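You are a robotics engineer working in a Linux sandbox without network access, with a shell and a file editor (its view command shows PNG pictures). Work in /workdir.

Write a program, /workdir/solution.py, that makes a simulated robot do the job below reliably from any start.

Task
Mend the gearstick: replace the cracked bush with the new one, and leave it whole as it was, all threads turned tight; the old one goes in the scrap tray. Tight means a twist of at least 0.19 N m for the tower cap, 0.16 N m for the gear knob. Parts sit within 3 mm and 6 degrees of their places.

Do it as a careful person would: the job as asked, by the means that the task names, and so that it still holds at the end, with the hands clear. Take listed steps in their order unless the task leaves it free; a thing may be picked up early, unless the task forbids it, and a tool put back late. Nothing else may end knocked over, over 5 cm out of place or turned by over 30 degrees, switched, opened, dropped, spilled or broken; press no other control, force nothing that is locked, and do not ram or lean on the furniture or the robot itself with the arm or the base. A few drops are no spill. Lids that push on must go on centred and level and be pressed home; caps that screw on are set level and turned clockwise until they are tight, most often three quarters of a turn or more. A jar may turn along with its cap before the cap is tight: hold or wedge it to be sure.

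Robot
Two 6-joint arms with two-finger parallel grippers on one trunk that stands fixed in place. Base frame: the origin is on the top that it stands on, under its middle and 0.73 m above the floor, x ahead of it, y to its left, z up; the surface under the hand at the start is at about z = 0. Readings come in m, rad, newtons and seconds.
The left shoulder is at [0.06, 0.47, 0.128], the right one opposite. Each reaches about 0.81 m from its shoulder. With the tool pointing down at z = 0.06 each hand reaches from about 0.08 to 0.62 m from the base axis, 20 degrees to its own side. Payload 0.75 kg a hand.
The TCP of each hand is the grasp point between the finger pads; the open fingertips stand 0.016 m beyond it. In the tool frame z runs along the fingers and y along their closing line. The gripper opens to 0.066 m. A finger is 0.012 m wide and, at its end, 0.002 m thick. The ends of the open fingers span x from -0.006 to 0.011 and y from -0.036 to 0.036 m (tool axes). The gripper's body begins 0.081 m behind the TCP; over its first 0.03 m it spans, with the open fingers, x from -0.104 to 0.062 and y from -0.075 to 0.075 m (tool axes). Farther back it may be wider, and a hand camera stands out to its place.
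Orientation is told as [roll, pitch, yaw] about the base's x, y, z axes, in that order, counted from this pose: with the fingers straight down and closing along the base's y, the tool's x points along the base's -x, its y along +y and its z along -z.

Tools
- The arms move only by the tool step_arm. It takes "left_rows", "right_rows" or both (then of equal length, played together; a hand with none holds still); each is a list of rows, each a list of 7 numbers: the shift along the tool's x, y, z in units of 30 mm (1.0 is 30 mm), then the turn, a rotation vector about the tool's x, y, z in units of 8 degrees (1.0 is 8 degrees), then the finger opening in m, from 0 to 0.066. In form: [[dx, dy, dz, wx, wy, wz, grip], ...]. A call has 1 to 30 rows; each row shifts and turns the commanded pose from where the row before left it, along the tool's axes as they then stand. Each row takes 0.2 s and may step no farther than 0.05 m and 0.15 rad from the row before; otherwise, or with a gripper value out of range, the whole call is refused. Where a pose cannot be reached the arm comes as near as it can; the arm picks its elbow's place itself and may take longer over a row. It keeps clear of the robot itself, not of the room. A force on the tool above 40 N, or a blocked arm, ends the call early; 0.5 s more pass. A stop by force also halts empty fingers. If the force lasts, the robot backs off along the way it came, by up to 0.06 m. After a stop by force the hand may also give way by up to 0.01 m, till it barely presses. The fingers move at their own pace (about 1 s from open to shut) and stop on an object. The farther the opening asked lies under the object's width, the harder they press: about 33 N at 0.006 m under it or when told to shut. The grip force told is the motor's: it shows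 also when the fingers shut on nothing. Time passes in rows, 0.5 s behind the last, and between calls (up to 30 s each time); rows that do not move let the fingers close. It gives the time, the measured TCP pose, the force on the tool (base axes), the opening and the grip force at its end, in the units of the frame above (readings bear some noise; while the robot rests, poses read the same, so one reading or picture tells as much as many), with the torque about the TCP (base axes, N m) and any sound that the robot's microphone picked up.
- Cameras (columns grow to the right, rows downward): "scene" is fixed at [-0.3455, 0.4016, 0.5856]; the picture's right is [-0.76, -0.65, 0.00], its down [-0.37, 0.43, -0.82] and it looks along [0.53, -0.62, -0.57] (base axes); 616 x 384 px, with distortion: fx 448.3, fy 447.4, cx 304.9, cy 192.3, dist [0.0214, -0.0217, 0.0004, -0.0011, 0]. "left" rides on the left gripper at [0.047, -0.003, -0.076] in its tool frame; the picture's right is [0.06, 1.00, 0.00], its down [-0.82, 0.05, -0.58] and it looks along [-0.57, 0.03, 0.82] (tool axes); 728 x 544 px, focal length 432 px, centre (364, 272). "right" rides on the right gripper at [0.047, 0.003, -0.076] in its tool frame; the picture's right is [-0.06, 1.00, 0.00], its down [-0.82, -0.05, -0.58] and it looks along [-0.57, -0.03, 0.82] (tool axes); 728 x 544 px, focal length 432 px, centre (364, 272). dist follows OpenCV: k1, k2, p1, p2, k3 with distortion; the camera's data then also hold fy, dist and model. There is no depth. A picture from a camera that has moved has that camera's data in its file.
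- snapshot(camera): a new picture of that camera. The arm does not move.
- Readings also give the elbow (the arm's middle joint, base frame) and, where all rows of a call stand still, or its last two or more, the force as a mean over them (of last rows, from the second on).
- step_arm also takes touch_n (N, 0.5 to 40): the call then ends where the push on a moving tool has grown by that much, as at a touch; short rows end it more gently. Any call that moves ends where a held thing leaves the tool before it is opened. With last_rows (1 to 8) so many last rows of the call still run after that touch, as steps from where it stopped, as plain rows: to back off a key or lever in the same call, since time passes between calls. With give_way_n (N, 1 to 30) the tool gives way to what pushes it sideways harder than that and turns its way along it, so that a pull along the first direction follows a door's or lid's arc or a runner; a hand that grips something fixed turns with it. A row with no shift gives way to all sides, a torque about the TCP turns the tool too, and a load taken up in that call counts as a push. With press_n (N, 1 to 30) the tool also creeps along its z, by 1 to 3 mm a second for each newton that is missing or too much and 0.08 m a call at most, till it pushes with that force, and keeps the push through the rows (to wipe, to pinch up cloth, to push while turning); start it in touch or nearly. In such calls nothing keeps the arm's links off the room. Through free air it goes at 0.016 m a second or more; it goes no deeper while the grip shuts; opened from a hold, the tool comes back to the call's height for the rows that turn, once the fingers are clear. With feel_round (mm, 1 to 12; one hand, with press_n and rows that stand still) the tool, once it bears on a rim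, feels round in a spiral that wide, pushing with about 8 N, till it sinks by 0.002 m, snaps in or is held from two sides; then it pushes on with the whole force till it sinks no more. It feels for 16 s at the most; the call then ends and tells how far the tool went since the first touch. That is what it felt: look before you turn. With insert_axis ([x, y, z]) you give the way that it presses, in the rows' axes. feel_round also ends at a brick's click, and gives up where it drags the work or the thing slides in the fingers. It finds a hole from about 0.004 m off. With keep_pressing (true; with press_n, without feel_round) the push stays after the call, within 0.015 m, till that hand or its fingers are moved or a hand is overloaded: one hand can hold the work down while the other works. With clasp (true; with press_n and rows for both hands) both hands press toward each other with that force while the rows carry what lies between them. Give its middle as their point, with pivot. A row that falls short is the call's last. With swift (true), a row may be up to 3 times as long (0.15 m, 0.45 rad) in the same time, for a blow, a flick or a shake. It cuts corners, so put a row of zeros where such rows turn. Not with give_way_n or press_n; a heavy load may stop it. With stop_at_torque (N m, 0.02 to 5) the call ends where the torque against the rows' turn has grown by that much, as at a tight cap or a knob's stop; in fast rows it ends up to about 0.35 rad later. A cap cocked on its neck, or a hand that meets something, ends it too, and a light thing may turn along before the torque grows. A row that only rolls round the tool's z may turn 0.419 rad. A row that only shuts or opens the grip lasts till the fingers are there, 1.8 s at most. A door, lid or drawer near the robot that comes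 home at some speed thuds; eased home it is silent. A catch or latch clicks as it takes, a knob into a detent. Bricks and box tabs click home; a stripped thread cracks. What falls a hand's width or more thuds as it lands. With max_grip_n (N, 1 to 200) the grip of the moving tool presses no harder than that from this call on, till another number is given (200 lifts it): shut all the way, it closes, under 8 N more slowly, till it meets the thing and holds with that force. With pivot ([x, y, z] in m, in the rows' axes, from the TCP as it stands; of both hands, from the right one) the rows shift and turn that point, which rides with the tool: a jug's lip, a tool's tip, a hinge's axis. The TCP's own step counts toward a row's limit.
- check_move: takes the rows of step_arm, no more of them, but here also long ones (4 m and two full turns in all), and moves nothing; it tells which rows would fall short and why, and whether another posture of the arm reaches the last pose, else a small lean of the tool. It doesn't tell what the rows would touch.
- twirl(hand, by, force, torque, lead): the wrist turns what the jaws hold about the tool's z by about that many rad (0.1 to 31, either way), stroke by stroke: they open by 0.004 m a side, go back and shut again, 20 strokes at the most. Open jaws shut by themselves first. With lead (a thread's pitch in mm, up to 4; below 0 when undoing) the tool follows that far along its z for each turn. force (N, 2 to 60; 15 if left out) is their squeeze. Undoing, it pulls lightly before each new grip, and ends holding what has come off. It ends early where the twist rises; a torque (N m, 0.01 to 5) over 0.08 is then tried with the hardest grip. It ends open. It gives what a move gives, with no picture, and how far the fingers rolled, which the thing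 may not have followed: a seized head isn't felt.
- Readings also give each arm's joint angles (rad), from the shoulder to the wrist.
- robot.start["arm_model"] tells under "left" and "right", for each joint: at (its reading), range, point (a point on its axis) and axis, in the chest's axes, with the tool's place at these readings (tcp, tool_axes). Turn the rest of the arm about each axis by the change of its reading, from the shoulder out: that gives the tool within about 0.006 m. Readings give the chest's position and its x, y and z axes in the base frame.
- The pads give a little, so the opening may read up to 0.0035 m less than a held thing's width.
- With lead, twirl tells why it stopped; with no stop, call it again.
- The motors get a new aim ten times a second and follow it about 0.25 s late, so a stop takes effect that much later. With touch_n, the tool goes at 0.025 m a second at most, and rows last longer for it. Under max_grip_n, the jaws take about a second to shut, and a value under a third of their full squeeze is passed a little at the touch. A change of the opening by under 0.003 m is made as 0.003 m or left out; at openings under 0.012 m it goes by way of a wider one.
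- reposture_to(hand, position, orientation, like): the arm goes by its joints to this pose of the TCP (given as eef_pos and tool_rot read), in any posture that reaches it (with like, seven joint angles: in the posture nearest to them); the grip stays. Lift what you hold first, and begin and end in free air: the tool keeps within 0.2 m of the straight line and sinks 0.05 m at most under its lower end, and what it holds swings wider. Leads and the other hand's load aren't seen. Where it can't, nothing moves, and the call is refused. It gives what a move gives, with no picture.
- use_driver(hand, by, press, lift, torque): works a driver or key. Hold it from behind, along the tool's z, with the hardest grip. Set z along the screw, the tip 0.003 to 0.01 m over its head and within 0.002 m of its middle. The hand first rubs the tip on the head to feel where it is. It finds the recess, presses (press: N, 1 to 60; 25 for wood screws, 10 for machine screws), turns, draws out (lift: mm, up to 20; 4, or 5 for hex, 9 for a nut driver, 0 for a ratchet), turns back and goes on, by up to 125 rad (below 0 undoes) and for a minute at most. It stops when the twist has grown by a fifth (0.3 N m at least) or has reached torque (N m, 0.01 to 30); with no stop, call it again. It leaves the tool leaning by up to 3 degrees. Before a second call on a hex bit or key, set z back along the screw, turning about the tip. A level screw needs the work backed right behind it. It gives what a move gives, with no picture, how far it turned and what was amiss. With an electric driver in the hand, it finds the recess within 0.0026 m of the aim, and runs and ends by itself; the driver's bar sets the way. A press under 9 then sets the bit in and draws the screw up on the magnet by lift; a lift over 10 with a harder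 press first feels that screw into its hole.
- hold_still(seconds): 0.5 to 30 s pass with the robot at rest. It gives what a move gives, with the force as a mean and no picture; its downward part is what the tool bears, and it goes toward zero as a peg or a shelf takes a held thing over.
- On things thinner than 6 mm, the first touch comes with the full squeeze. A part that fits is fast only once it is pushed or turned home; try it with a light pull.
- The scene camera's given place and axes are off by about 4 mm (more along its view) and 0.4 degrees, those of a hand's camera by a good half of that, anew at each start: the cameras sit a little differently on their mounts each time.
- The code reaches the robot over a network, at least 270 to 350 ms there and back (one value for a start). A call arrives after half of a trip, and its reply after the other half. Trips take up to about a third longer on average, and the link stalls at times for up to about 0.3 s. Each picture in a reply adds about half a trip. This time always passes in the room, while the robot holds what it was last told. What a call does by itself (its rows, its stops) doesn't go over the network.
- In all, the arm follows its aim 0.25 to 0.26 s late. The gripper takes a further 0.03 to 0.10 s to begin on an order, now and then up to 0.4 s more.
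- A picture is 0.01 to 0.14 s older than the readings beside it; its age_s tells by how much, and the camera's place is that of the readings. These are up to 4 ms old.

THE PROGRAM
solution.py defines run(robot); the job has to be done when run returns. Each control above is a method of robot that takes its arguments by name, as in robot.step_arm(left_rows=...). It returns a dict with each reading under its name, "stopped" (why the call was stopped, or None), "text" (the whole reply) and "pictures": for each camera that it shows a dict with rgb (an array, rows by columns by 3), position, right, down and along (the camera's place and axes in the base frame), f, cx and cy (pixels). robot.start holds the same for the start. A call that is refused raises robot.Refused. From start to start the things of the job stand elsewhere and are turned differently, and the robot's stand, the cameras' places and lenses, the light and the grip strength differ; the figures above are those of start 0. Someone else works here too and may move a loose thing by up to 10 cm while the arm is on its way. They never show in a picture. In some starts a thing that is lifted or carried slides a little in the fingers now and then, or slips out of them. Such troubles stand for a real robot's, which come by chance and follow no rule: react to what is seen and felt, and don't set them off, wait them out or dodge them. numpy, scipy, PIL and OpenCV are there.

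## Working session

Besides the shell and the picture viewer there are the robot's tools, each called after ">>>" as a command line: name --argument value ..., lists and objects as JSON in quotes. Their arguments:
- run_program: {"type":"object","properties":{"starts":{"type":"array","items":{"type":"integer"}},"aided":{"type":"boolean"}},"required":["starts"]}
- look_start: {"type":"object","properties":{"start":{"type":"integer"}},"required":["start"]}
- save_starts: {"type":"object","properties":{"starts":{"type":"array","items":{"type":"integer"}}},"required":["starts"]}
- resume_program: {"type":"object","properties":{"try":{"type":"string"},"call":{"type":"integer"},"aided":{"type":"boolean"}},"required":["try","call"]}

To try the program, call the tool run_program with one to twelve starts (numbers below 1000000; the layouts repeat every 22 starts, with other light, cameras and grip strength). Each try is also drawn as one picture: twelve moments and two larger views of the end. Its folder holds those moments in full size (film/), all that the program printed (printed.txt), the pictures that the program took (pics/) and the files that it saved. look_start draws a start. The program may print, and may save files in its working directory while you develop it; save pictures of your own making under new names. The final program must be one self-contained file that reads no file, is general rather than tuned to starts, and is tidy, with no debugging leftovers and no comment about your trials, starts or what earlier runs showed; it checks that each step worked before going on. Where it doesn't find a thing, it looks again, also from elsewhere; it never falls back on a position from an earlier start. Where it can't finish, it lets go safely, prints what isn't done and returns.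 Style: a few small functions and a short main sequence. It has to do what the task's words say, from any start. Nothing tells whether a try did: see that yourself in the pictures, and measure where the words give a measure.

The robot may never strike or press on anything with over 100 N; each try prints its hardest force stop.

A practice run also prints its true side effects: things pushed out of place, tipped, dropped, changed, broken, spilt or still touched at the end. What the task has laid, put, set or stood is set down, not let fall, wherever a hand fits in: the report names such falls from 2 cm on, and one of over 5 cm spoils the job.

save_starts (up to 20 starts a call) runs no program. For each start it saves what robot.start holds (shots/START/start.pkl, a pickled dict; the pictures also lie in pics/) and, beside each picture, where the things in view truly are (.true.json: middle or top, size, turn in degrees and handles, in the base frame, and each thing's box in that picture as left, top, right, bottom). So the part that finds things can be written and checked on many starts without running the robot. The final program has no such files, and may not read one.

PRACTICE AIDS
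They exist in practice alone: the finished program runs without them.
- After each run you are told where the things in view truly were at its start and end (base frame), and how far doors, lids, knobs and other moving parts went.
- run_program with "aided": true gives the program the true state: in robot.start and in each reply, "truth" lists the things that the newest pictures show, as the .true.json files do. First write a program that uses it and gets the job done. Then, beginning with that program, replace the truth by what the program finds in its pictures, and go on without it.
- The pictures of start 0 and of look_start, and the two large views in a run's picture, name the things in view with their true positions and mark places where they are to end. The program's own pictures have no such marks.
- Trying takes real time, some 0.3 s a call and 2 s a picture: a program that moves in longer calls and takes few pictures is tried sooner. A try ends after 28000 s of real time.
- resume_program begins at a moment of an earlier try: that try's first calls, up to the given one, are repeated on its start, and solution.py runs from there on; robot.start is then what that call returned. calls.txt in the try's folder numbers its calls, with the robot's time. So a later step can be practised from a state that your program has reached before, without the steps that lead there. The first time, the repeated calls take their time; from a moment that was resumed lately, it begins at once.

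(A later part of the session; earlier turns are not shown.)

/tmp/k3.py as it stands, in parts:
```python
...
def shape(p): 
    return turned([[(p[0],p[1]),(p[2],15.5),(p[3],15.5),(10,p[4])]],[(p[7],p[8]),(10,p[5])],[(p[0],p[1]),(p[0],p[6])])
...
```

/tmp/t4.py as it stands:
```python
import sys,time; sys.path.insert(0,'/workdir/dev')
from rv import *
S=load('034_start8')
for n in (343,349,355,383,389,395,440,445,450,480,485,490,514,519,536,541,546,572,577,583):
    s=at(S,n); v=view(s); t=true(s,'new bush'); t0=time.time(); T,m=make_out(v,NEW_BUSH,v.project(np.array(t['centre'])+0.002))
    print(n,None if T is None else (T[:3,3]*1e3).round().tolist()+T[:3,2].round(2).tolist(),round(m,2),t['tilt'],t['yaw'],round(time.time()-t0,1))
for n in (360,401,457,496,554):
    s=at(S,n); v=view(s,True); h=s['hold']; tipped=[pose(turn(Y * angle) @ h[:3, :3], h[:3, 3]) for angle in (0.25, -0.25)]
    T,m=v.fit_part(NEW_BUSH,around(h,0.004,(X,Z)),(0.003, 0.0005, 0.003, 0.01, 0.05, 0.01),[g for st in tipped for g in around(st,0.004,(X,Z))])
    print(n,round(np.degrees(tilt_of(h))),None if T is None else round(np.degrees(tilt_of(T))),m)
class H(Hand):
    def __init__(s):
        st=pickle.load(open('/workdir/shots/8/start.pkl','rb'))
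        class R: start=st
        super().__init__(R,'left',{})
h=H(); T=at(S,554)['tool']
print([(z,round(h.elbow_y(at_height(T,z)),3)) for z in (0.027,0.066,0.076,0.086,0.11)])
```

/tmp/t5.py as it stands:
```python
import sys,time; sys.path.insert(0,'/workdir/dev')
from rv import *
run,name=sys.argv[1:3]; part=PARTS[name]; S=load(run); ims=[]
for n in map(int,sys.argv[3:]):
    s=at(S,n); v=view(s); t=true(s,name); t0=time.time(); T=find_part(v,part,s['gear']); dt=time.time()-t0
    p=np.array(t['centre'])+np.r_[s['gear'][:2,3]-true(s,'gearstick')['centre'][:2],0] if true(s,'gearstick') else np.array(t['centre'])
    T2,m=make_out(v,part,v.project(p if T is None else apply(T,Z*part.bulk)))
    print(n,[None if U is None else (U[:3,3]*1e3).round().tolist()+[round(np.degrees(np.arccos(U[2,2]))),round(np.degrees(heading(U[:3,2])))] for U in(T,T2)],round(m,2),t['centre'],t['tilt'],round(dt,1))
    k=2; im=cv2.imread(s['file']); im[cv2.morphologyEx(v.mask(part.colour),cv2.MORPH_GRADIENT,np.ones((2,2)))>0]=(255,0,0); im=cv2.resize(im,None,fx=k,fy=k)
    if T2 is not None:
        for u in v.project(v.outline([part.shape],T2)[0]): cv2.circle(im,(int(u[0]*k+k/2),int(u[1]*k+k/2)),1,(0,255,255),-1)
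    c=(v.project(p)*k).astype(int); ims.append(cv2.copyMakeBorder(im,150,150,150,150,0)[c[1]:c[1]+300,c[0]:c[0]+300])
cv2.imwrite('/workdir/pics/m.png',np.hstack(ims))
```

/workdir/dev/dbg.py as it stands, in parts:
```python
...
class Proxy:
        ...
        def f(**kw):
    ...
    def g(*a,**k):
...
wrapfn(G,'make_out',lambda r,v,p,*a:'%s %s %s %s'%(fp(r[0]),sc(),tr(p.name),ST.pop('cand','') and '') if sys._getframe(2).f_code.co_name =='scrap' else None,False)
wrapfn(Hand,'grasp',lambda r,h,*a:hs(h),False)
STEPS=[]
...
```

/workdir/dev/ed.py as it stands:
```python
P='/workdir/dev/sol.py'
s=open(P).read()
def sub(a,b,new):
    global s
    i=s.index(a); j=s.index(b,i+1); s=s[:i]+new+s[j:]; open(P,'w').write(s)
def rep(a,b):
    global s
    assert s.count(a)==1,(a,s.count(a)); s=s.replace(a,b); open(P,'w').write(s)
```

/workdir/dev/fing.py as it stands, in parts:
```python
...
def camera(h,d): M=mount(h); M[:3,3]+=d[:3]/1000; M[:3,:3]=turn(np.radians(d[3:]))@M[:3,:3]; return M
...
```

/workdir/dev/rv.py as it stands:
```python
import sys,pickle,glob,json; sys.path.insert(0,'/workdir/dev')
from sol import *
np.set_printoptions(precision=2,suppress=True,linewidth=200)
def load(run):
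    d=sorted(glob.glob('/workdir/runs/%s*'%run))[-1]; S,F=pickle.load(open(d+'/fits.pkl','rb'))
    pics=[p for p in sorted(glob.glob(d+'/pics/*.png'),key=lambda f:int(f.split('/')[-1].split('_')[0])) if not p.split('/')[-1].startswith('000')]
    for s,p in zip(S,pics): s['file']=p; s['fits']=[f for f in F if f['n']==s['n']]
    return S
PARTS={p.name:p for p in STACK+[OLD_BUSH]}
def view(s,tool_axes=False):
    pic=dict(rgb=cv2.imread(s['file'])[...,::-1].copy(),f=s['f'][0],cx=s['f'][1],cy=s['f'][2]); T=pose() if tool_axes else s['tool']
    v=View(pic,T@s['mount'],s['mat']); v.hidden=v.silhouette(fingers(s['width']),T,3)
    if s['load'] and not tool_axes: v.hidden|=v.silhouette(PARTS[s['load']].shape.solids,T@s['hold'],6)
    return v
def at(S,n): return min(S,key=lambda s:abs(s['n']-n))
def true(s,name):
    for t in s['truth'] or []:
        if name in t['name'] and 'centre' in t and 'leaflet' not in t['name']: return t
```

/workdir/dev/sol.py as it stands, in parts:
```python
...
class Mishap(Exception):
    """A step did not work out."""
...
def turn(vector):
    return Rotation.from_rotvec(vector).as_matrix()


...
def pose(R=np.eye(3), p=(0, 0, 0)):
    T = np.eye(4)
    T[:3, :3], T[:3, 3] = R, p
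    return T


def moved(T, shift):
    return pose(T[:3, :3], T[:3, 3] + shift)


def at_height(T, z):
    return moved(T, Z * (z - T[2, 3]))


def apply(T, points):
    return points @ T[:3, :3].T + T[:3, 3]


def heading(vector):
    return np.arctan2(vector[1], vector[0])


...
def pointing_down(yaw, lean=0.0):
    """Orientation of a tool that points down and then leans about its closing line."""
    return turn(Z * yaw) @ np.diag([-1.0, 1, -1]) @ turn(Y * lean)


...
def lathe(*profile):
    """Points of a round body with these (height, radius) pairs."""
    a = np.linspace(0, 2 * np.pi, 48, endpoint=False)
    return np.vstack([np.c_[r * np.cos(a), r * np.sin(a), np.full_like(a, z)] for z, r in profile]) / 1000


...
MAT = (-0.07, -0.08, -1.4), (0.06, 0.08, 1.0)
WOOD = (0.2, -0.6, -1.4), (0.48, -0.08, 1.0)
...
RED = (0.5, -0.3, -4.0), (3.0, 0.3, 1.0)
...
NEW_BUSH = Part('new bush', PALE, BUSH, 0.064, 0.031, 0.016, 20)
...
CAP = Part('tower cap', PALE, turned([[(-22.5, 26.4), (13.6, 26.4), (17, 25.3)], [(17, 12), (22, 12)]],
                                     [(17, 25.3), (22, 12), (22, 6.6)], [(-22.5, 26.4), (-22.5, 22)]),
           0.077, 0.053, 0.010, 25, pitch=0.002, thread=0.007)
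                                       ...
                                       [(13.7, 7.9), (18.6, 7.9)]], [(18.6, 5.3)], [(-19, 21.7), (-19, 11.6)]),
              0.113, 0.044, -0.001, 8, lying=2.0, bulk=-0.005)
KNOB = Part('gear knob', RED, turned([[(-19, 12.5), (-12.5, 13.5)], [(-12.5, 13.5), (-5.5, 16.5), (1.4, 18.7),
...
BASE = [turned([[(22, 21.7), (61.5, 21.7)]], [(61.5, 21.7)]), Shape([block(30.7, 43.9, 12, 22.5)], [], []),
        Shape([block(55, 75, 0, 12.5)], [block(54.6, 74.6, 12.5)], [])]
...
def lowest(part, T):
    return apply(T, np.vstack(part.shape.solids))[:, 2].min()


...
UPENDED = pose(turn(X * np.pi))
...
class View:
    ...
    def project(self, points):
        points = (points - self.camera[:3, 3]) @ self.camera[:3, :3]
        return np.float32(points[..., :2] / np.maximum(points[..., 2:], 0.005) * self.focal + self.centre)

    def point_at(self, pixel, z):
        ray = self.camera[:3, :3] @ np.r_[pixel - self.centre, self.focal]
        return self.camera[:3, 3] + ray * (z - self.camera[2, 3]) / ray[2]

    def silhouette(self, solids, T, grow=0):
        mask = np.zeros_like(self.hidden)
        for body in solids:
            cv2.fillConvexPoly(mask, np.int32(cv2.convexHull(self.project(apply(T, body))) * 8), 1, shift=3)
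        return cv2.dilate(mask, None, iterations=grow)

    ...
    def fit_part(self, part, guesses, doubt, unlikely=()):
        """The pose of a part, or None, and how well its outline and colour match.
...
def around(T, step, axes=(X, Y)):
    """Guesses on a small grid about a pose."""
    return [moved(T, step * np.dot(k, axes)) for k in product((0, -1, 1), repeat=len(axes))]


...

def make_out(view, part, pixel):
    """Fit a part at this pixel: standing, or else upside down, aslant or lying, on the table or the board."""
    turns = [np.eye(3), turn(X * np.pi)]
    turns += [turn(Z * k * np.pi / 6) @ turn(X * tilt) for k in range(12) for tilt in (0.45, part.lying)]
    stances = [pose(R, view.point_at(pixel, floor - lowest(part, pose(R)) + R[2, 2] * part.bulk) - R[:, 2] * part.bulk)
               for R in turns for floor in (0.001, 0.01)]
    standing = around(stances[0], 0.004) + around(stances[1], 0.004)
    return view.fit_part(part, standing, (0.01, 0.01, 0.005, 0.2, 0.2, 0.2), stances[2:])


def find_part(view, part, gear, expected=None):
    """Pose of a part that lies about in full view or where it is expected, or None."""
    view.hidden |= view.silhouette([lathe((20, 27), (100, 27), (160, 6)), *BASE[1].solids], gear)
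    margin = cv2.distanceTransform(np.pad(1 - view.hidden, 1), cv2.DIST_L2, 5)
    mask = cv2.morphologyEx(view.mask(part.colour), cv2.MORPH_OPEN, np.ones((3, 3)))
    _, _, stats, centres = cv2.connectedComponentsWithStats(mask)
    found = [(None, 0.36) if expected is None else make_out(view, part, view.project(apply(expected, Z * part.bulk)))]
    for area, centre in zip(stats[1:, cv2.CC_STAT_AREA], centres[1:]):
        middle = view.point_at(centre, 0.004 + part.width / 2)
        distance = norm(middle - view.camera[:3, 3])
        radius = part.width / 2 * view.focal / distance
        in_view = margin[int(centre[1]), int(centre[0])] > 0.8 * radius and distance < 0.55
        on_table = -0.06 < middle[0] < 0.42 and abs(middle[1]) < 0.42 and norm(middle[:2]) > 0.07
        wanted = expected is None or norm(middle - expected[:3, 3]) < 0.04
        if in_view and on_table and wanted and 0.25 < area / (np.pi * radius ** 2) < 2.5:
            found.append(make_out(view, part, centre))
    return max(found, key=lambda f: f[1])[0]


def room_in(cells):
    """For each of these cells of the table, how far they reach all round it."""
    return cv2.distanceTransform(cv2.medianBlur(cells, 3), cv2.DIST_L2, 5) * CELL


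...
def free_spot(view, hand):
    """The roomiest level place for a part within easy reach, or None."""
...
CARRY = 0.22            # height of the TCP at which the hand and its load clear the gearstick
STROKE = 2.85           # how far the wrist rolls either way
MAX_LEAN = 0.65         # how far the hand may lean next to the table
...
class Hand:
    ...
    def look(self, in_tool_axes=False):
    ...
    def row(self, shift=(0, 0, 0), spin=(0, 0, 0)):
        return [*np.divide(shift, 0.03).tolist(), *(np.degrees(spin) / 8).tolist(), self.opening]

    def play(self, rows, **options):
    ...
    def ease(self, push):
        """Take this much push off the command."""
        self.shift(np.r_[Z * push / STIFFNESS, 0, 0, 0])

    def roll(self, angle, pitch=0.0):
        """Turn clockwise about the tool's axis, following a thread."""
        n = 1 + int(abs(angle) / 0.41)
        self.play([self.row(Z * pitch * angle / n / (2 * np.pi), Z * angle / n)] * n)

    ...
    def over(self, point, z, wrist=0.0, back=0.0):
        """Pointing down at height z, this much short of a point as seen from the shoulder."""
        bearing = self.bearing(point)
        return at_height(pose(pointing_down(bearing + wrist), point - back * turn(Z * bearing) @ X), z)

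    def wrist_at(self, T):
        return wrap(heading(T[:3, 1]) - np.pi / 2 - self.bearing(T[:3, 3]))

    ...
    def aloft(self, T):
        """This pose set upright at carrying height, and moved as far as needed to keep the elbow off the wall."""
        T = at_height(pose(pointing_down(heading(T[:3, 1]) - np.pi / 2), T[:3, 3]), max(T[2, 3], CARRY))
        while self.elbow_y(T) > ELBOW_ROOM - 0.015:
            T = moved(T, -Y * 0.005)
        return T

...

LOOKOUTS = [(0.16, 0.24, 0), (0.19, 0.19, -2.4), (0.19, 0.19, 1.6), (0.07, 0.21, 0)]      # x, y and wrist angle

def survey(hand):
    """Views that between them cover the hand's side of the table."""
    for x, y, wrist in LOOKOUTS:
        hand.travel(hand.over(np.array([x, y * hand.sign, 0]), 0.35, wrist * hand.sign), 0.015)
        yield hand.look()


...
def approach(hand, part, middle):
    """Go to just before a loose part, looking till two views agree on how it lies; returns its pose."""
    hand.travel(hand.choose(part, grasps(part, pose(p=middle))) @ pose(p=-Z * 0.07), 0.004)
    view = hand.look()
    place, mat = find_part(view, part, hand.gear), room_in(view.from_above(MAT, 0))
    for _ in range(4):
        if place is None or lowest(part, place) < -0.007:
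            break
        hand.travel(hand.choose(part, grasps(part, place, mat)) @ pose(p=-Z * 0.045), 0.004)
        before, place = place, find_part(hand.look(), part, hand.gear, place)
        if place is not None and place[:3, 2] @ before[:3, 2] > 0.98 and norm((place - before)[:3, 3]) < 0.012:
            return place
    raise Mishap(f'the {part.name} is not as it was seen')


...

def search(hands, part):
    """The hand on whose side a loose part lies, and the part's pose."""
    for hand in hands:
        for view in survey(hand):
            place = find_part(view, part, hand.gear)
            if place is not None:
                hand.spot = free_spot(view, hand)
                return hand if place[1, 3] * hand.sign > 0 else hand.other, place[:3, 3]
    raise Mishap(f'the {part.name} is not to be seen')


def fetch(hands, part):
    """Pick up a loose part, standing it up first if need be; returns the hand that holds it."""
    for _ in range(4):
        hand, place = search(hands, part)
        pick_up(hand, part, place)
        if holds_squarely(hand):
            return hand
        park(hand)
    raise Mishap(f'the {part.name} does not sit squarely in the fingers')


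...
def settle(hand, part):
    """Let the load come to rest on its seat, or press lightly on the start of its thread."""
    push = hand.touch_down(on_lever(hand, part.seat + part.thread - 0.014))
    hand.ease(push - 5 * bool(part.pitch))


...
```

```bash
cd /workdir/dev; cat > /tmp/e.py <<'EOF'
from ed import *
sub("def find_part(view, part, gear, expected=None):", "def room_in(cells):", '''def lies_on_ground(view, part, pixel, radius):
    """Whether it is mostly the mat, the board or the tray that shows round a patch of this size."""
    ring = cv2.circle(np.zeros_like(view.hidden), np.int32(pixel).tolist(), int(1.5 * radius), 1, 3) > view.hidden
    return ring.any() and (view.mask(MAT) | view.mask(WOOD) | view.mask(RED))[ring].mean() > 0.4


def find_part(view, part, gear, near, within):
    """Pose of a part that lies about within this distance of a point, or None."""
    view.hidden |= view.silhouette([lathe((20, 27), (100, 27), (160, 6)), *BASE[1].solids], gear)
    margin = cv2.distanceTransform(np.pad(1 - view.hidden, 1), cv2.DIST_L2, 5)
    mask = cv2.morphologyEx(view.mask(part.colour), cv2.MORPH_OPEN, np.ones((3, 3)))
    _, _, stats, centres = cv2.connectedComponentsWithStats(mask)
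    found = [make_out(view, part, view.project(near)) if within < 0.05 else (None, 0.36)]
    for area, centre in zip(stats[1:, cv2.CC_STAT_AREA], centres[1:]):
        middle = view.point_at(centre, 0.004 + part.width / 2)
        distance = norm(middle - view.camera[:3, 3])
        radius = part.width / 2 * view.focal / distance
        in_view = margin[int(centre[1]), int(centre[0])] > 0.8 * radius and distance < 0.55
        if in_view and norm(middle - near) < within and middle[0] > -0.07 and 0.25 < area / (np.pi * radius ** 2) < 2.5:
            if norm(middle - gear[:3, 3]) < 0.1 or lies_on_ground(view, centre, radius):
                found.append(make_out(view, part, centre))
    return max(found, key=lambda f: f[1])[0]


''')
rep("def lies_on_ground(view, part, pixel, radius):","def lies_on_ground(view, pixel, radius):")
rep("find_part(view, part, hand.gear), room_in(","find_part(view, part, hand.gear, middle, 0.14), room_in(")
rep("find_part(hand.look(), part, hand.gear, place)","find_part(hand.look(), part, hand.gear, apply(place, Z * part.bulk), 0.04)")
sub("def search(hands, part):", "def fetch(hands, part):", '''def search(hands, part):
    """The hand on whose side a loose part lies, and its place; the far ends of the table are searched last."""
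    for within, hand in product((0.42, 0.6), hands):
        for view in survey(hand):
            place = find_part(view, part, hand.gear, X * 0.15, within)
            if place is not None:
                hand.spot = free_spot(view, hand)
                return hand if place[1, 3] * hand.sign > 0 else hand.other, place[:3, 3]
    raise Mishap(f'the {part.name} is not to be seen')


''')
rep("LOOKOUTS = [(0.16, 0.24, 0), (0.19, 0.19, -2.4), (0.19, 0.19, 1.6), (0.07, 0.21, 0)]      # x, y and wrist angle",
    "# The hand's x, y and wrist angle.\nLOOKOUTS = [(0.16, 0.24, 0), (0.19, 0.19, -2.4), (0.19, 0.19, 1.6), (0.07, 0.21, 0), (0.34, 0.24, 0.5)]")
rep('''        """This pose set upright at carrying height, and moved as far as needed to keep the elbow off the wall."""
        T = at_height(pose(pointing_down(heading(T[:3, 1]) - np.pi / 2), T[:3, 3]), max(T[2, 3], CARRY))
''','''        """This pose set upright at carrying height, within reach and with the elbow off the wall."""
        too_far = max(norm((T[:3, 3] - self.pivots[0])[:2]) - REACH, 0)
        T = self.over(T[:3, 3], max(T[2, 3], CARRY), self.wrist_at(T), too_far)
''')
rep("STROKE = 2.85 ","REACH = 0.53            # how far from its shoulder the hand gets at that height\nSTROKE = 2.85 ")
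rep('''    def roll(self, angle, pitch=0.0):''','''    def stir(self, radius):
        """Go twice round a small level circle."""
        path = [radius * turn(Z * angle) @ X for angle in np.linspace(0, 4 * np.pi, 17)]
        self.play([self.row(step) for step in np.diff([0 * X, *path, 0 * X], axis=0)] + [self.row()])

    def roll(self, angle, pitch=0.0):''')
rep('''    hand.ease(push - 5 * bool(part.pitch))
''','''    if part is NEW_BUSH:        # it is a close fit and may be standing on the tower's rim
        hand.stir(0.004)
        push = hand.push
    hand.ease(push - 5 * bool(part.pitch))
''')
rep("0.113, 0.044, -0.001, 8,","0.113, 0.044, 0.001, 8,")
EOF
PYTHONPATH=. python3 /tmp/e.py
sed -i "s/T=find_part(v,part,s\['gear'\])/T=find_part(v,part,s['gear'],X*0.15,0.6)/" /tmp/t5.py
python3 /tmp/t5.py 040_start45 "tower cap" 519 522 525 527 535;  python3 /tmp/t5.py 040_start40 "gear knob" 833 836 839 841; python3 /tmp/t5.py 039_start17 "new bush" 393; sed -i "s/^wrapfn(Hand,'grasp'/wrapfn(Hand,'stir',lambda r,h,*a:hs(h),False)\nwrapfn(Hand,'grasp'/" dbg.py
```

```text
519 [None, None] 0.0 [0.308, 0.421, 0.023] 180 0.0
522 [None, [317.0, 425.0, 29.0, 92, 94]] 0.64 [0.308, 0.421, 0.023] 180 1.6
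525 [None, [309.0, 425.0, 20.0, 179, 104]] 0.6 [0.308, 0.421, 0.023] 180 0.0
527 [None, None] 0.0 [0.308, 0.421, 0.023] 180 1.4
535 [[10.0, -395.0, 26.0, 95, 134], [10.0, -396.0, 25.0, 95, 134]] 0.43 [0.308, 0.421, 0.023] 180 3.1
833 [[437.0, 266.0, 18.0, 74, -93], [434.0, 266.0, 22.0, 75, -92]] 0.79 [0.445, 0.263, 0.018] 74 1.2
836 [None, None] 0.0 [0.445, 0.263, 0.018] 74 1.2
839 [[439.0, 268.0, 16.0, 76, -92], [435.0, 266.0, 22.0, 75, -90]] 0.79 [0.445, 0.263, 0.018] 74 1.1
841 [None, None] 0.0 [0.445, 0.263, 0.018] 74 0.0
393 [[139.0, 223.0, 20.0, 9, 124], [139.0, 223.0, 20.0, 9, 124]] 0.73 [0.136, 0.225, 0.019] 0 2.5Traceback (most recent call last):
  File "/tmp/t5.py", line 13, in <module>
    cv2.imwrite('/workdir/pics/m.png',np.hstack(ims))
                                      ~~~~~~~~~^^^^^
    return _nx.concatenate(arrs, 1, dtype=dtype, casting=casting)
           ~~~~~~~~~~~~~~~^^^^^^^^^^^^^^^^^^^^^^^^^^^^^^^^^^^^^^^
ValueError: all the input array dimensions except for the concatenation axis must match exactly, but along dimension 0, the array at index 0 has size 0 and the array at index 2 has size 300
```

```bash
cd /workdir; dev/V 040_start45 522 525 535 -c 3 -s 0.55 -N
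```

```text
(no output)
```

View /workdir/pics/m.png

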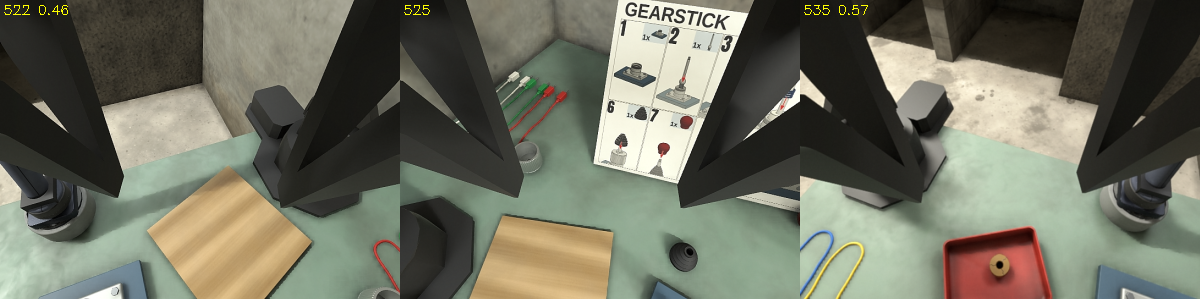

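```bash
cd /workdir/dev; cat > /tmp/e.py <<'EOF'
from ed import *
rep('''        if in_view and norm(middle - near) < within and middle[0] > -0.07 and 0.25 < area / (np.pi * radius ** 2) < 2.5:
''','''        off_robot = middle[0] > -0.07 and norm(middle[:2]) > 0.08 and np.hypot(middle[0], abs(middle[1]) - 0.47) > 0.15
        if in_view and off_robot and norm(middle - near) < within and 0.25 < area / (np.pi * radius ** 2) < 2.5:
''')
EOF
PYTHONPATH=. python3 /tmp/e.py; ./mk 2
```

```text
(no output)
```

>>> run_program --starts '[45,40,24,26]' --aided true

```text
start 45: the program ran to its end; ended at 1504 s after 1008 calls; force stops 0; side effects: none; picture: runs/041_start45/film.png
truly, at the start (base frame, m): gearstick middle [0.18, 0.035, 0.031], turned -90.0 degrees; gear lever rod middle [0.18, 0.035, 0.093], turned -90.0 degrees; new bush middle [0.17, 0.272, 0.019], turned 97.0 degrees; lever gaiter middle [0.18, 0.035, 0.113], turned -90.0 degrees; tower cap middle [0.18, 0.035, 0.077], turned -90.0 degrees; gear knob middle [0.18, 0.035, 0.169], turned -90.0 degrees; scrap tray top [0.192, -0.195, 0.004], turned 119.0 degrees; gearstick leaflet middle [0.519, 0.127, 0.133], turned -75.0 degrees; scrap tray middle [0.192, -0.195, 0.018], turned -61.0 degrees; yellow test lead middle [0.353, -0.43, 0.003]; spare parts board middle [0.138, 0.259, 0.005], turned -69.0 degrees; yellow plug middle [0.509, -0.41, 0.007], turned 90.0 degrees; yellow plug middle [0.509, -0.45, 0.007], turned 90.0 degrees; blue test lead middle [0.353, -0.49, 0.003]; blue plug middle [0.509, -0.47, 0.007], turned 90.0 degrees; red test lead middle [0.353, 0.5, 0.003]
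truly, at the end (base frame, m): gearstick middle [0.18, 0.035, 0.031], turned -90.0 degrees; gear lever rod middle [0.18, 0.035, 0.093], turned -92.0 degrees; lever gaiter middle [0.18, 0.036, 0.113], turned -95.0 degrees; tower cap middle [0.18, 0.035, 0.077], turned 161.0 degrees; gear knob middle [0.18, 0.035, 0.169], turned 27.0 degrees; cracked bush middle [0.179, -0.179, 0.014], turned -91.0 degrees; scrap tray top [0.192, -0.195, 0.004], turned 119.0 degrees; yellow test lead middle [0.353, -0.43, 0.003]; spare parts board middle [0.138, 0.26, 0.005], turned -69.0 degrees; scrap tray middle [0.192, -0.195, 0.018], turned -61.0 degrees; blue test lead middle [0.353, -0.49, 0.003]; yellow plug middle [0.509, -0.41, 0.007], turned 90.0 degrees; yellow plug middle [0.509, -0.45, 0.007], turned 90.0 degrees; gearstick leaflet middle [0.519, 0.127, 0.133], turned -75.0 degrees; blue plug middle [0.509, -0.47, 0.007], turned 90.0 degrees; blue plug middle [0.509, -0.51, 0.007], turned 90.0 degrees
Trouble (take off the gaiter): stopped in row 2 (left hand): the held thing left the tool; the commanded pose is now the measured one
Trouble (put on the new bush): the new bush is not in the fingers
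Trouble (put on the tower cap): the tower cap is not in the fingers
The gearstick is mended.

start 40: the program ran to its end; ended at 1890 s after 1088 calls; force stops 0; side effects: gl gaiter on the floor; picture: runs/041_start40/film.png
truly, at the start (base frame, m): gearstick middle [0.18, 0.035, 0.031], turned -90.0 degrees; new bush middle [0.164, 0.25, 0.019], turned -163.0 degrees; lever gaiter middle [0.18, 0.035, 0.113], turned -90.0 degrees; tower cap middle [0.18, 0.035, 0.077], turned -90.0 degrees; gear knob middle [0.18, 0.035, 0.169], turned -90.0 degrees; gearstick leaflet middle [0.53, 0.084, 0.133], turned -72.0 degrees; spare parts board middle [0.216, 0.276, 0.005], turned -60.0 degrees; scrap tray middle [0.081, -0.245, 0.018], turned -90.0 degrees; yellow test lead middle [0.353, -0.43, 0.003]
truly, at the end (base frame, m): gearstick middle [0.18, 0.036, 0.031], turned -90.0 degrees; gear lever rod middle [0.18, 0.036, 0.093], turned -90.0 degrees; tower cap middle [0.18, 0.036, 0.077], turned 142.0 degrees; gear knob middle [0.288, 0.082, 0.019], turned -121.0 degrees; cracked bush middle [0.086, -0.217, 0.014], turned -77.0 degrees; spare parts board middle [0.216, 0.276, 0.005], turned -60.0 degrees; yellow test lead middle [0.353, -0.43, 0.003]; blue test lead middle [0.353, -0.49, 0.003]; red test lead middle [0.353, 0.5, 0.003]; scrap tray middle [0.081, -0.245, 0.018], turned -90.0 degrees; yellow plug middle [0.509, -0.41, 0.007], turned 90.0 degrees; green test lead middle [0.353, 0.56, 0.003]; yellow plug middle [0.509, -0.45, 0.007], turned 90.0 degrees; blue plug middle [0.509, -0.47, 0.007], turned 90.0 degrees; red plug middle [0.509, 0.48, 0.007], turned 90.0 degrees; blue plug middle [0.509, -0.51, 0.007], turned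 90.0 degrees
Trouble (put on the tower cap): stopped in row 3 (left hand): the held thing left the tool; the commanded pose is now the measured one
Trouble (put on the gaiter): the gaiter is not in the fingers
Trouble (put on the gaiter): the gaiter is not to be seen
Trouble (put on the gaiter): the gaiter is not to be seen
Trouble (put on the gaiter): the gaiter is not to be seen
Trouble (put on the gaiter): the gaiter is not to be seen
Trouble (put on the gaiter): the gaiter is not to be seen
Trouble (put on the gaiter): the gaiter is not to be seen
Trouble (put on the gaiter): the gaiter is not to be seen
Not done: put on the gaiter, put on the gear knob

start 24: the program ran to its end; ended at 652 s after 405 calls; force stops 6, the hardest at 54 N; side effects: none; picture: runs/041_start24/film.png
truly, at the start (base frame, m): gearstick middle [0.18, -0.015, 0.031], turned -90.0 degrees; gear lever rod middle [0.18, -0.015, 0.093], turned -90.0 degrees; new bush middle [0.217, 0.126, 0.016], turned 93.0 degrees; lever gaiter middle [0.18, -0.015, 0.113], turned -90.0 degrees; tower cap middle [0.18, -0.015, 0.077], turned -90.0 degrees; gear knob middle [0.18, -0.015, 0.169], turned -90.0 degrees; scrap tray top [0.106, -0.28, 0.004], turned 99.0 degrees; yellow test lead middle [0.353, -0.48, 0.003]; blue test lead middle [0.353, -0.54, 0.003]; yellow plug middle [0.509, -0.46, 0.007], turned 90.0 degrees; yellow plug middle [0.509, -0.5, 0.007], turned 90.0 degrees; blue plug middle [0.509, -0.52, 0.007], turned 90.0 degrees; blue plug middle [0.509, -0.56, 0.007], turned 90.0 degrees; gearstick leaflet middle [0.529, -0.07, 0.133], turned -73.0 degrees; spare parts board middle [0.129, 0.208, 0.005], turned -68.0 degrees; scrap tray middle [0.106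, -0.28, 0.018], turned -81.0 degrees
truly, at the end (base frame, m): gearstick middle [0.182, -0.012, 0.031], turned -88.0 degrees; gear lever rod middle [0.182, -0.012, 0.093], turned -88.0 degrees; new bush middle [0.217, 0.126, 0.016], turned 93.0 degrees; lever spring middle [0.182, -0.012, 0.082], turned -83.0 degrees; lever gaiter middle [0.29, 0.107, 0.019], turned -87.0 degrees; tower cap middle [0.176, -0.01, 0.137], turned 139.0 degrees; gear knob middle [0.289, 0.04, 0.019], turned -117.0 degrees; cracked bush middle [0.182, -0.012, 0.064], turned -83.0 degrees; scrap tray top [0.106, -0.28, 0.004], turned 99.0 degrees; yellow test lead middle [0.353, -0.48, 0.003]; scrap tray middle [0.106, -0.28, 0.018], turned -81.0 degrees; spare parts board middle [0.129, 0.208, 0.005], turned -68.0 degrees; blue test lead middle [0.353, -0.54, 0.003]; yellow plug middle [0.509, -0.46, 0.007], turned 90.0 degrees; yellow plug middle [0.509, -0.5, 0.007], turned 90.0 degrees; blue plug middle [0.509, -0.52, 0.007], turned 90.0 degrees
Trouble (take off the tower cap): the tower cap is not in the fingers
Trouble (scrap the cracked bush): stopped in row 5 (right hand): the force on the tool passed its limit at 52 N (the readings are from after the stop); the commanded pose is now the measured one
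Trouble (scrap the cracked bush): stopped in row 2 (right hand): the held thing left the tool; the commanded pose is now the measured one
Trouble (scrap the cracked bush): stopped in row 5 (right hand): the force on the tool passed its limit at 48 N (the readings are from after the stop); the commanded pose is now the measured one
Trouble (scrap the cracked bush): stopped in row 6 (right hand): the force on the tool passed its limit at 50 N (the readings are from after the stop); the commanded pose is now the measured one
Trouble (scrap the cracked bush): stopped in row 5 (right hand): the force on the tool passed its limit at 50 N (the readings are from after the stop); the commanded pose is now the measured one
Trouble (scrap the cracked bush): stopped in row 5 (right hand): the force on the tool passed its limit at 54 N (the readings are from after the stop); the commanded pose is now the measured one
Trouble (scrap the cracked bush): stopped in row 2 (right hand): the held thing left the tool; the commanded pose is now the measured one
Trouble (scrap the cracked bush): stopped in row 5 (right hand): the force on the tool passed its limit at 44 N (the readings are from after the stop); the commanded pose is now the measured one
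Not done: scrap the cracked bush, put on the new bush, put on the spring, put on the tower cap, put on the gaiter, put on the gear knob

start 26: the program ran to its end; ended at 951 s after 567 calls; force stops 0; side effects: none; picture: runs/041_start26/film.png
truly, at the start (base frame, m): gearstick middle [0.18, 0.035, 0.031], turned -90.0 degrees; gear lever rod middle [0.18, 0.035, 0.093], turned -90.0 degrees; new bush middle [0.107, 0.165, 0.015], turned -35.0 degrees; lever gaiter middle [0.18, 0.035, 0.113], turned -90.0 degrees; tower cap middle [0.18, 0.035, 0.077], turned -90.0 degrees; gear knob middle [0.18, 0.035, 0.169], turned -90.0 degrees; scrap tray top [0.146, -0.264, 0.004], turned 95.0 degrees; scrap tray middle [0.146, -0.264, 0.018], turned -85.0 degrees; spare parts board middle [0.199, 0.273, 0.005], turned -77.0 degrees; gearstick leaflet middle [0.565, -0.017, 0.133], turned -107.0 degrees; yellow test lead middle [0.353, -0.43, 0.003]; yellow plug middle [0.509, -0.41, 0.007], turned 90.0 degrees; blue test lead middle [0.353, -0.49, 0.003]; yellow plug middle [0.509, -0.45, 0.007], turned 90.0 degrees
truly, at the end (base frame, m): gearstick middle [0.18, 0.036, 0.031], turned -90.0 degrees; gear lever rod middle [0.18, 0.036, 0.093], turned -90.0 degrees; new bush middle [0.18, 0.036, 0.064], turned -117.0 degrees; lever spring middle [0.181, 0.036, 0.082], turned 164.0 degrees; lever gaiter middle [0.206, 0.232, 0.028], turned -76.0 degrees; tower cap middle [0.019, 0.095, 0.026], turned 94.0 degrees; gear knob middle [0.294, 0.086, 0.019], turned -121.0 degrees; cracked bush middle [0.151, -0.229, 0.014], turned -93.0 degrees; scrap tray top [0.146, -0.264, 0.004], turned 95.0 degrees; spare parts board middle [0.199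, 0.273, 0.005], turned -77.0 degrees; yellow test lead middle [0.353, -0.43, 0.003]; scrap tray middle [0.146, -0.264, 0.018], turned -85.0 degrees; blue test lead middle [0.353, -0.49, 0.003]; red test lead middle [0.353, 0.5, 0.003]; yellow plug middle [0.509, -0.41, 0.007], turned 90.0 degrees; green test lead middle [0.353, 0.56, 0.003]
Trouble (take off the spring): the spring is not in the fingers
Trouble (put on the tower cap): the tower cap is not as it was seen
Trouble (put on the tower cap): the tower cap is not as it was seen
Trouble (put on the tower cap): the tower cap is not as it was seen
Trouble (put on the tower cap): the tower cap is not in the fingers
Trouble (put on the tower cap): the tower cap is not as it was seen
Trouble (put on the tower cap): the tower cap is not as it was seen
Trouble (put on the tower cap): the tower cap is not as it was seen
Trouble (put on the tower cap): the tower cap is not as it was seen
Not done: put on the tower cap, put on the gaiter, put on the gear knob
```

```bash
cd /workdir; f() { sed -E 's/, /,/g; s/  */ /g; s/ skew\[[^]]*\]//' runs/$1/log.txt | grep -vE "free_spot|twists|is_plain|!!" | grep -m1 -B$3 -A$4 -E "$2" | cut -c1-${5:-160}; echo; }; f 041_start45 "MISHAP stopped" 3 0; f 041_start40 "MISHAP stopped" 3 6;  f 041_start24 "INJECTED" 3 16; f 041_start26 "put_on tower" 0 22; declare -f f > dev/f.sh
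```

```text
 138 229 locate sc0.83 g[185.0 35.1] yaw-0.8 sag0.4 TRUE [180,35,31] t0
 138 229 height_on_lever gaiter 0.6 sc0.85 c0.96 TRUE [180,35,113] t0
 152 249 grasp l p[184.7 34.8 115.2] w43.1 Fz0 Mz-0.08 q7 0.01
 153 251 MISHAP stopped in row 2 (left hand): the held thing left the tool; the commanded pose is now the measured one

 462 688 choose wrist-6 lean0 short0
 464 692 find_part tower cap [295.7 147.9 24.0] ax[-1.9 0.5 88.0] TRUE [299,148,23] t0 
 469 704 grasp l p[296.0 148.8 33.3] w51.9 Fz5 Mz0.01 q7 -0.19
 470 706 MISHAP stopped in row 3 (left hand): the held thing left the tool; the commanded pose is now the measured one
 470 706 let_go left
 474 713 put_on tower cap
 476 715 locate sc0.79 c0.88 g[173.5 36.6] yaw1.6 sag-2.6 TRUE [180,35,31] t0
 476 715 height_on_lever tower cap None sc0.26 TRUE [298,152,23] t0
 478 718 find_part tower cap [288.4 155.5 24.6] ax[-2.3 -0.2 87.7] TRUE [298,152,23] t0 
 478 718 pick_up tower cap left

 231 386 check_hold [-2.8 -0.0 11.7] tilt-1.0 sc0.77 c0.84 l p[185.1 -5.2 221.7] w51.7 Fz-8 Mz-0.06 q7 2.84 TRUE [180,-10,209] t2
 231 386 set_down left
 232 386 choose wrist6 lean-1 short0
 234 386 INJECTED DROP
 235 396 MISHAP the tower cap is not in the fingers
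 235 396 let_go left
 239 404 take_off tower cap
 242 410 lift_off tower cap left
 245 415 locate sc0.61 g[186.7 -2.9] yaw2.9 sag-2.4 TRUE [182,-12,31] t0
 245 415 height_on_lever tower cap None sc0.28 TRUE [179,-8,137] t47
 245 415 take_off spring
 248 420 lift_off spring left
 251 425 locate sc0.66 g[186.8 -2.6] yaw3.0 sag-2.5 TRUE [182,-12,31] t0
 251 425 height_on_lever spring None sc0.21 
 251 425 scrap cracked bush
 256 435 reddest [133.6 -232.0 0.0] 23 TRUE [106,-280,18] t0
 258 437 reddest [126.3 -242.0 0.0] 30 TRUE [106,-280,18] t0
 260 439 reddest [124.0 -248.0 0.0] 38 TRUE [106,-280,18] t0
 260 439 lift_off cracked bush right
 263 444 locate sc0.72 g[187.2 -20.1] yaw3.3 sag-1.6 TRUE [182,-12,31] t0

 428 668 put_on tower cap
 429 668 locate sc0.76 g[187.5 44.0] yaw0.3 sag-1.2 TRUE [180,36,31] t0
 429 668 height_on_lever tower cap None sc0.27 TRUE [43,137,23] t0
 431 673 find_part tower cap [51.1 147.2 26.8] ax[1.6 1.0 88.1] TRUE [43,137,23] t0 
 431 673 pick_up tower cap left
 433 676 choose wrist-13 lean0 short0
 436 680 find_part tower cap [-53.2 174.7 38.3] ax[-59.4 -0.3 30.6] TRUE [43,137,23] t0 
 437 680 choose wrist-68 lean37 short0
 442 693 find_part tower cap None TRUE [43,137,23] t0 
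 442 693 MISHAP the tower cap is not as it was seen
 442 693 put_on tower cap
 446 703 locate sc0.77 c0.88 g[187.1 44.4] yaw0.4 sag-0.9 TRUE [180,36,31] t0
 446 703 height_on_lever tower cap None sc0.25 TRUE [43,137,23] t0
 448 707 find_part tower cap [50.8 146.6 27.3] ax[1.6 1.1 88.0] TRUE [43,137,23] t0 
 448 707 pick_up tower cap left
 450 710 choose wrist-13 lean0 short0
 453 715 find_part tower cap [-52.9 178.8 38.2] ax[-59.0 -0.3 31.0] TRUE [43,137,23] t0 
 454 715 choose wrist-68 lean37 short0
 459 728 find_part tower cap None TRUE [43,137,23] t0 
 459 728 MISHAP the tower cap is not as it was seen
 459 728 put_on tower cap
 463 738 locate sc0.76 c0.83 g[187.3 44.2] yaw0.4 sag-1.2 TRUE [180,36,31] t0
 463 738 height_on_lever tower cap None sc0.25 TRUE [43,137,23] t0
```

```bash
cd /workdir; dev/V 041_start26 436 -c 1 -s 0.6; cp pics/m.png pics/m1.png; dev/V 041_start24 245 263 -c 2 -s 0.6 -N; python3 -c "
import cv2,numpy as np
a=cv2.imread('pics/m1.png');b=cv2.imread('pics/m.png');cv2.imwrite('pics/m.png',np.hstack([a,b]))"; . dev/f.sh; f 041_start45 "MISHAP stopped" 0 8 200; dev/R 041_start26 480 567 'free_spot|locate|put_on|pick_up|height_on' 130 | head -24
```

```text
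 153 251 MISHAP stopped in row 2 (left hand): the held thing left the tool; the commanded pose is now the measured one
 153 251 let_go left
 164 266 slide True to 220 l p[184.3 35.2 220.4] w31.1 Fz
 165 266 check_hold [2.0 -0.2 7.1] tilt4.7 sc0.46 c0.99 l p[184.3 35.2 220.4] w31.1 Fz-5 Mz0.14 q7 -0.02 TRUE [179,36,206] t1
 165 266 set_down left
 166 266 choose wrist-4 lean5 short0
 177 284 touch_down 5 to 6 l p[281.3 146.4 35.2] w31.1 Fz9 Mz0.01 q7 -0.03 | 56.4/2w31 53.9/4w31 50.1/3w31 47.3/4w31 42.8/0w31 41.3/4w31(-2,1) 38.1/3w31 36.2/6w31 35.2/9w31
 181 290 take_off gaiter
 185 296 lift_off gaiter left

482 find_part tower cap [50.7 146.7 25.3] ax[1.7 0.9 88.1] TRUE [43,137,23] t0 
484 choose wrist-13 lean0 short0
487 find_part tower cap [52.5 145.1 23.9] ax[-1.2 1.7 87.9] TRUE [43,137,23] t0 
488 choose wrist-14 lean0 short0
490 find_part tower cap [52.1 145.4 24.2] ax[0.3 0.3 89.6] TRUE [43,137,23] t0 
494 grasp l p[50.9 144.9 34.1] w51.8 Fz4 Mz0.00 q7 -0.13
496 check_hold [0.5 0.0 10.5] tilt0.2 sc0.78 c0.52 l p[50.8 145.3 71.6] w51.8 Fz-6 Mz0.01 q7 -0.13 TRUE [42,138,60] t0
496 lower_onto_lever tower cap left
499 INJECTED DROP
500 MISHAP the tower cap is not in the fingers
500 let_go left
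508 find_part tower cap [25.5 102.0 25.8] ax[-85.0 -4.9 0.7] TRUE [19,95,26] t90 
510 choose wrist155 lean17 short0
514 find_part tower cap [24.3 105.1 24.9] ax[-85.6 -3.8 2.3] TRUE [19,95,26] t90 
515 choose wrist9 lean-37 short0
522 find_part tower cap [38.2 91.7 17.7] ax[85.1 2.7 -4.1] TRUE [19,95,26] t90 
522 MISHAP the tower cap is not as it was seen
528 find_part tower cap [26.9 102.5 25.8] ax[-85.4 -4.5 0.9] TRUE [19,95,26] t90 
530 choose wrist155 lean17 short0
534 find_part tower cap [26.5 103.1 12.2] ax[-85.5 -3.9 2.3] TRUE [19,95,26] t90 
534 MISHAP the tower cap is not as it was seen
540 find_part tower cap [25.8 102.4 24.8] ax[-85.3 -4.5 1.3] TRUE [19,95,26] t90 
542 choose wrist155 lean17 short0
546 find_part tower cap [26.7 105.3 12.0] ax[-85.8 -3.9 1.4] TRUE [19,95,26] t90 
```

View /workdir/pics/m.png

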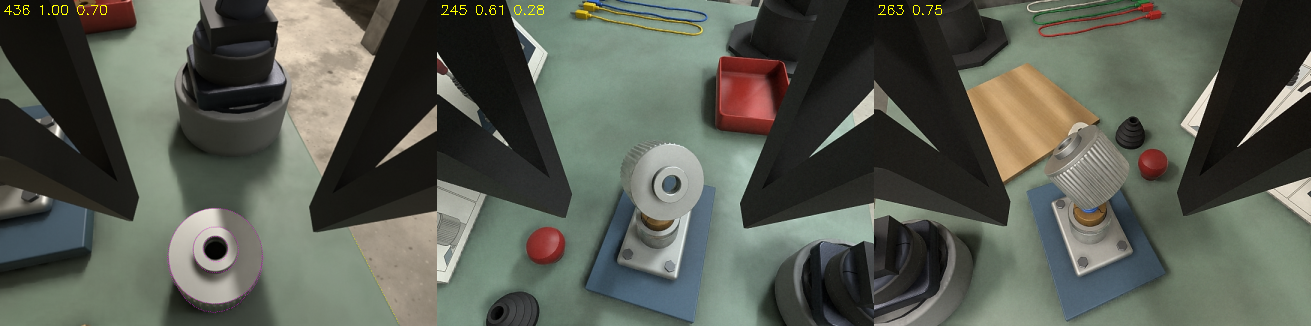

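```bash
cd /workdir; dev/V 041_start26 514 522 534 -c 3 -z 290 -s 0.65
```

```text
(no output)
```

View /workdir/pics/m.png

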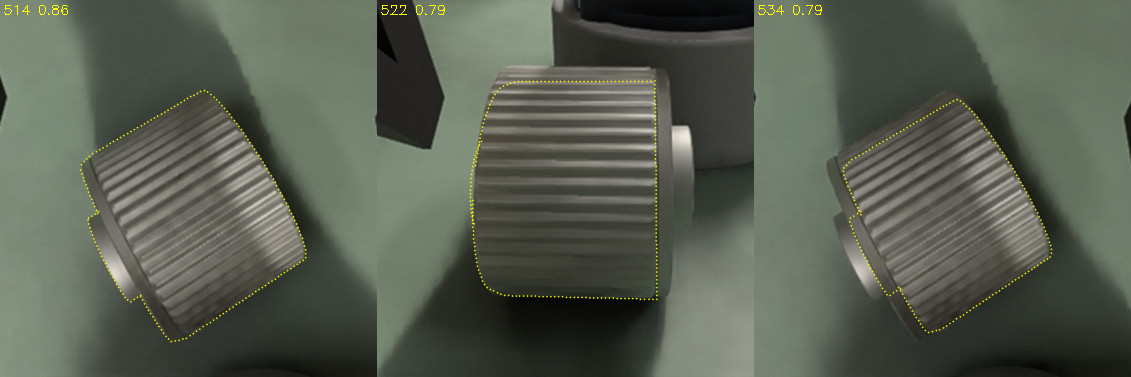

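```bash
cd /workdir/dev; cat > /tmp/e.py <<'EOF'
from ed import *
sub("def make_out(view, part, pixel):", "def lies_on_ground(", '''def make_out(view, part, pixel):
    """Fit a part at this pixel: standing, or else upside down, aslant or lying, on the table or the board."""
    turns = [np.eye(3), turn(X * np.pi)]
    turns += [turn(Z * k * np.pi / 6) @ turn(X * tilt) for k in range(12) for tilt in (0.45, part.lying)]
    stances = [pose(R, view.point_at(pixel, floor - lowest(part, pose(R)) + R[2, 2] * part.bulk) - R[:, 2] * part.bulk)
               for R in turns for floor in (0.001, 0.01)]
    standing, doubt = around(stances[0], 0.004) + around(stances[1], 0.004), (0.01, 0.01, 0.005, 0.2, 0.2, 0.2)
    T, match = view.fit_part(part, standing, doubt, stances[2:])
    if T is not None and T[2, 2] < 0.5:     # its ribs may have been taken for its outline: come from the outside
        nearer = [moved(U, k * (view.camera - T)[:3, 3]) for U in (T, T @ UPENDED) for k in (0, 0.06, 0.12)]
        T, match = view.fit_part(part, [T] + [guess for U in nearer for guess in around(U, 0.002)], doubt)
    if T is None:
        return None, 0.0
    area = np.pi * (part.width / 2 * view.focal / norm((view.camera - T)[:3, 3])) ** 2
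    return T, match * min((view.silhouette(part.shape.solids, T) > view.hidden).sum() / (0.6 * area), 1)


''')
rep("0.113, 0.044, 0.001, 8,","0.113, 0.044, -0.001, 8,")
EOF
PYTHONPATH=. python3 /tmp/e.py; sed -i "s/^cv2.imwrite('\/workdir\/pics\/m.png',np.hstack(ims))/ims=[i for i in ims if i.shape[:2]==(300,300)]; cv2.imwrite('\/workdir\/pics\/m.png',np.hstack(ims))/" /tmp/t5.py; python3 /tmp/t5.py 041_start26 "tower cap" 436 453 508 514 522 534 546; python3 /tmp/t5.py 039_start18 "gear knob" 795 802 854 860; python3 /tmp/t5.py 040_start21 "gaiter" 767 772;  python3 /tmp/t5.py 037_start8 "new bush" 361 367 373 407 413
cat > /tmp/h.py <<'EOF'
import sys; sys.path.insert(0,'/workdir/dev')
from rv import *
S=load('041_start24')
for n in (245,251,263):
    s=at(S,n); v=view(s); t=true(s,'tower cap'); g=true(s,'gearstick')
    turns=[turn(Z*k*np.pi/6)@turn(X*tilt) for k in range(12) for tilt in (0.3,0.8)]
    guesses=[G for R in turns for G in around(pose(R,s['gear'][:3,3]+Z*0.139),0.005)]
    T,m=v.fit_part(CAP,guesses,(0.005,)*3+(0.2,)*3)
    print(n,T[:3,3]-s['gear'][:3,3],np.degrees(np.arccos(T[2,2])),T[:3,2],m,np.array(t['centre'])-g['centre']+Z*.031,t['tilt'])
for run in ('041_start26','041_start45','038_start16'):
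  S=load(run)
  for s in S:
    if any('height_on' in f['who'] for f in s['fits']) and not s['load']:
        v=view(s); guesses=[pose(R,s['gear'][:3,3]+Z*0.139) for R in turns]
        T,m=v.fit_part(CAP,guesses,(0.005,)*3+(0.2,)*3)
        if T is not None: print(run,s['n'],T[:3,3]-s['gear'][:3,3],m)
EOF
python3 /tmp/h.py
```

```text
436 [[-53.0, 175.0, 38.0, 59, -180], [-47.0, 172.0, 57.0, 85, -86]] 0.7 [0.043, 0.137, 0.023] 0 3.7
453 [[-53.0, 179.0, 38.0, 59, -180], [-47.0, 175.0, 56.0, 88, -88]] 0.71 [0.043, 0.137, 0.023] 0 3.8
508 [[26.0, 102.0, 26.0, 89, -175], [26.0, 102.0, 26.0, 89, -175]] 0.63 [0.019, 0.095, 0.026] 90 2.3
514 [[24.0, 105.0, 25.0, 88, -176], [24.0, 105.0, 25.0, 88, -176]] 0.8 [0.019, 0.095, 0.026] 90 2.4
522 [[38.0, 92.0, 18.0, 94, 3], [30.0, 98.0, 25.0, 86, -177]] 0.65 [0.019, 0.095, 0.026] 90 4.9
534 [[26.0, 105.0, 13.0, 88, -176], [26.0, 105.0, 13.0, 88, -176]] 0.84 [0.019, 0.095, 0.026] 90 3.0
546 [[27.0, 105.0, 12.0, 88, -176], [27.0, 105.0, 12.0, 89, -176]] 0.83 [0.019, 0.095, 0.026] 90 2.5
795 [[409.0, 77.0, 24.0, 178, -19], [409.0, 77.0, 24.0, 178, -18]] 0.83 [0.412, 0.076, 0.019] 180 2.2
802 [[415.0, 87.0, 23.0, 178, 8], [415.0, 87.0, 22.0, 178, 7]] 0.86 [0.412, 0.076, 0.019] 180 2.8
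854 [[273.0, 65.0, 22.0, 74, -96], [273.0, 65.0, 22.0, 75, -97]] 0.71 [0.278, 0.065, 0.018] 74 2.5
860 [[289.0, 71.0, 25.0, 79, -94], [289.0, 71.0, 25.0, 79, -95]] 0.88 [0.278, 0.065, 0.018] 74 3.0
767 [[268.0, 90.0, 22.0, 114, 23], [268.0, 90.0, 22.0, 114, 23]] 0.79 [0.265, 0.084, 0.016] 114 3.5
772 [[268.0, 90.0, 22.0, 114, 23], [268.0, 90.0, 22.0, 114, 23]] 0.73 [0.265, 0.084, 0.016] 114 3.1
361 [[164.0, 97.0, 18.0, 89, -97], [164.0, 95.0, 15.0, 90, -98]] 0.76 [0.164, 0.094, 0.016] 90 2.0
367 [[165.0, 95.0, 17.0, 90, -97], [165.0, 95.0, 18.0, 90, -97]] 0.95 [0.164, 0.094, 0.016] 90 2.1
373 [[164.0, 94.0, 18.0, 91, -98], [164.0, 94.0, 18.0, 91, -98]] 0.9 [0.164, 0.094, 0.016] 90 2.4
407 [[294.0, 242.0, 18.0, 90, -120], [294.0, 242.0, 18.0, 90, 60]] 0.9 [0.293, 0.241, 0.016] 90 1.8
413 [[290.0, 244.0, 16.0, 90, 60], [290.0, 244.0, 15.0, 90, 60]] 0.86 [0.293, 0.241, 0.016] 90 2.2
245 [-0.    0.01  0.14] 44.63808338086636 [-0.47  0.52  0.71] 0.7215636404136481 [-0.    0.    0.14] 47
251 [-0.    0.    0.14] 44.38786618834516 [-0.47  0.52  0.71] 0.7377425000817377 [-0.    0.    0.14] 47
263 [-0.    0.01  0.13] 46.43490000710698 [-0.48  0.54  0.69] 0.843282231137979 [-0.    0.    0.14] 47
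```

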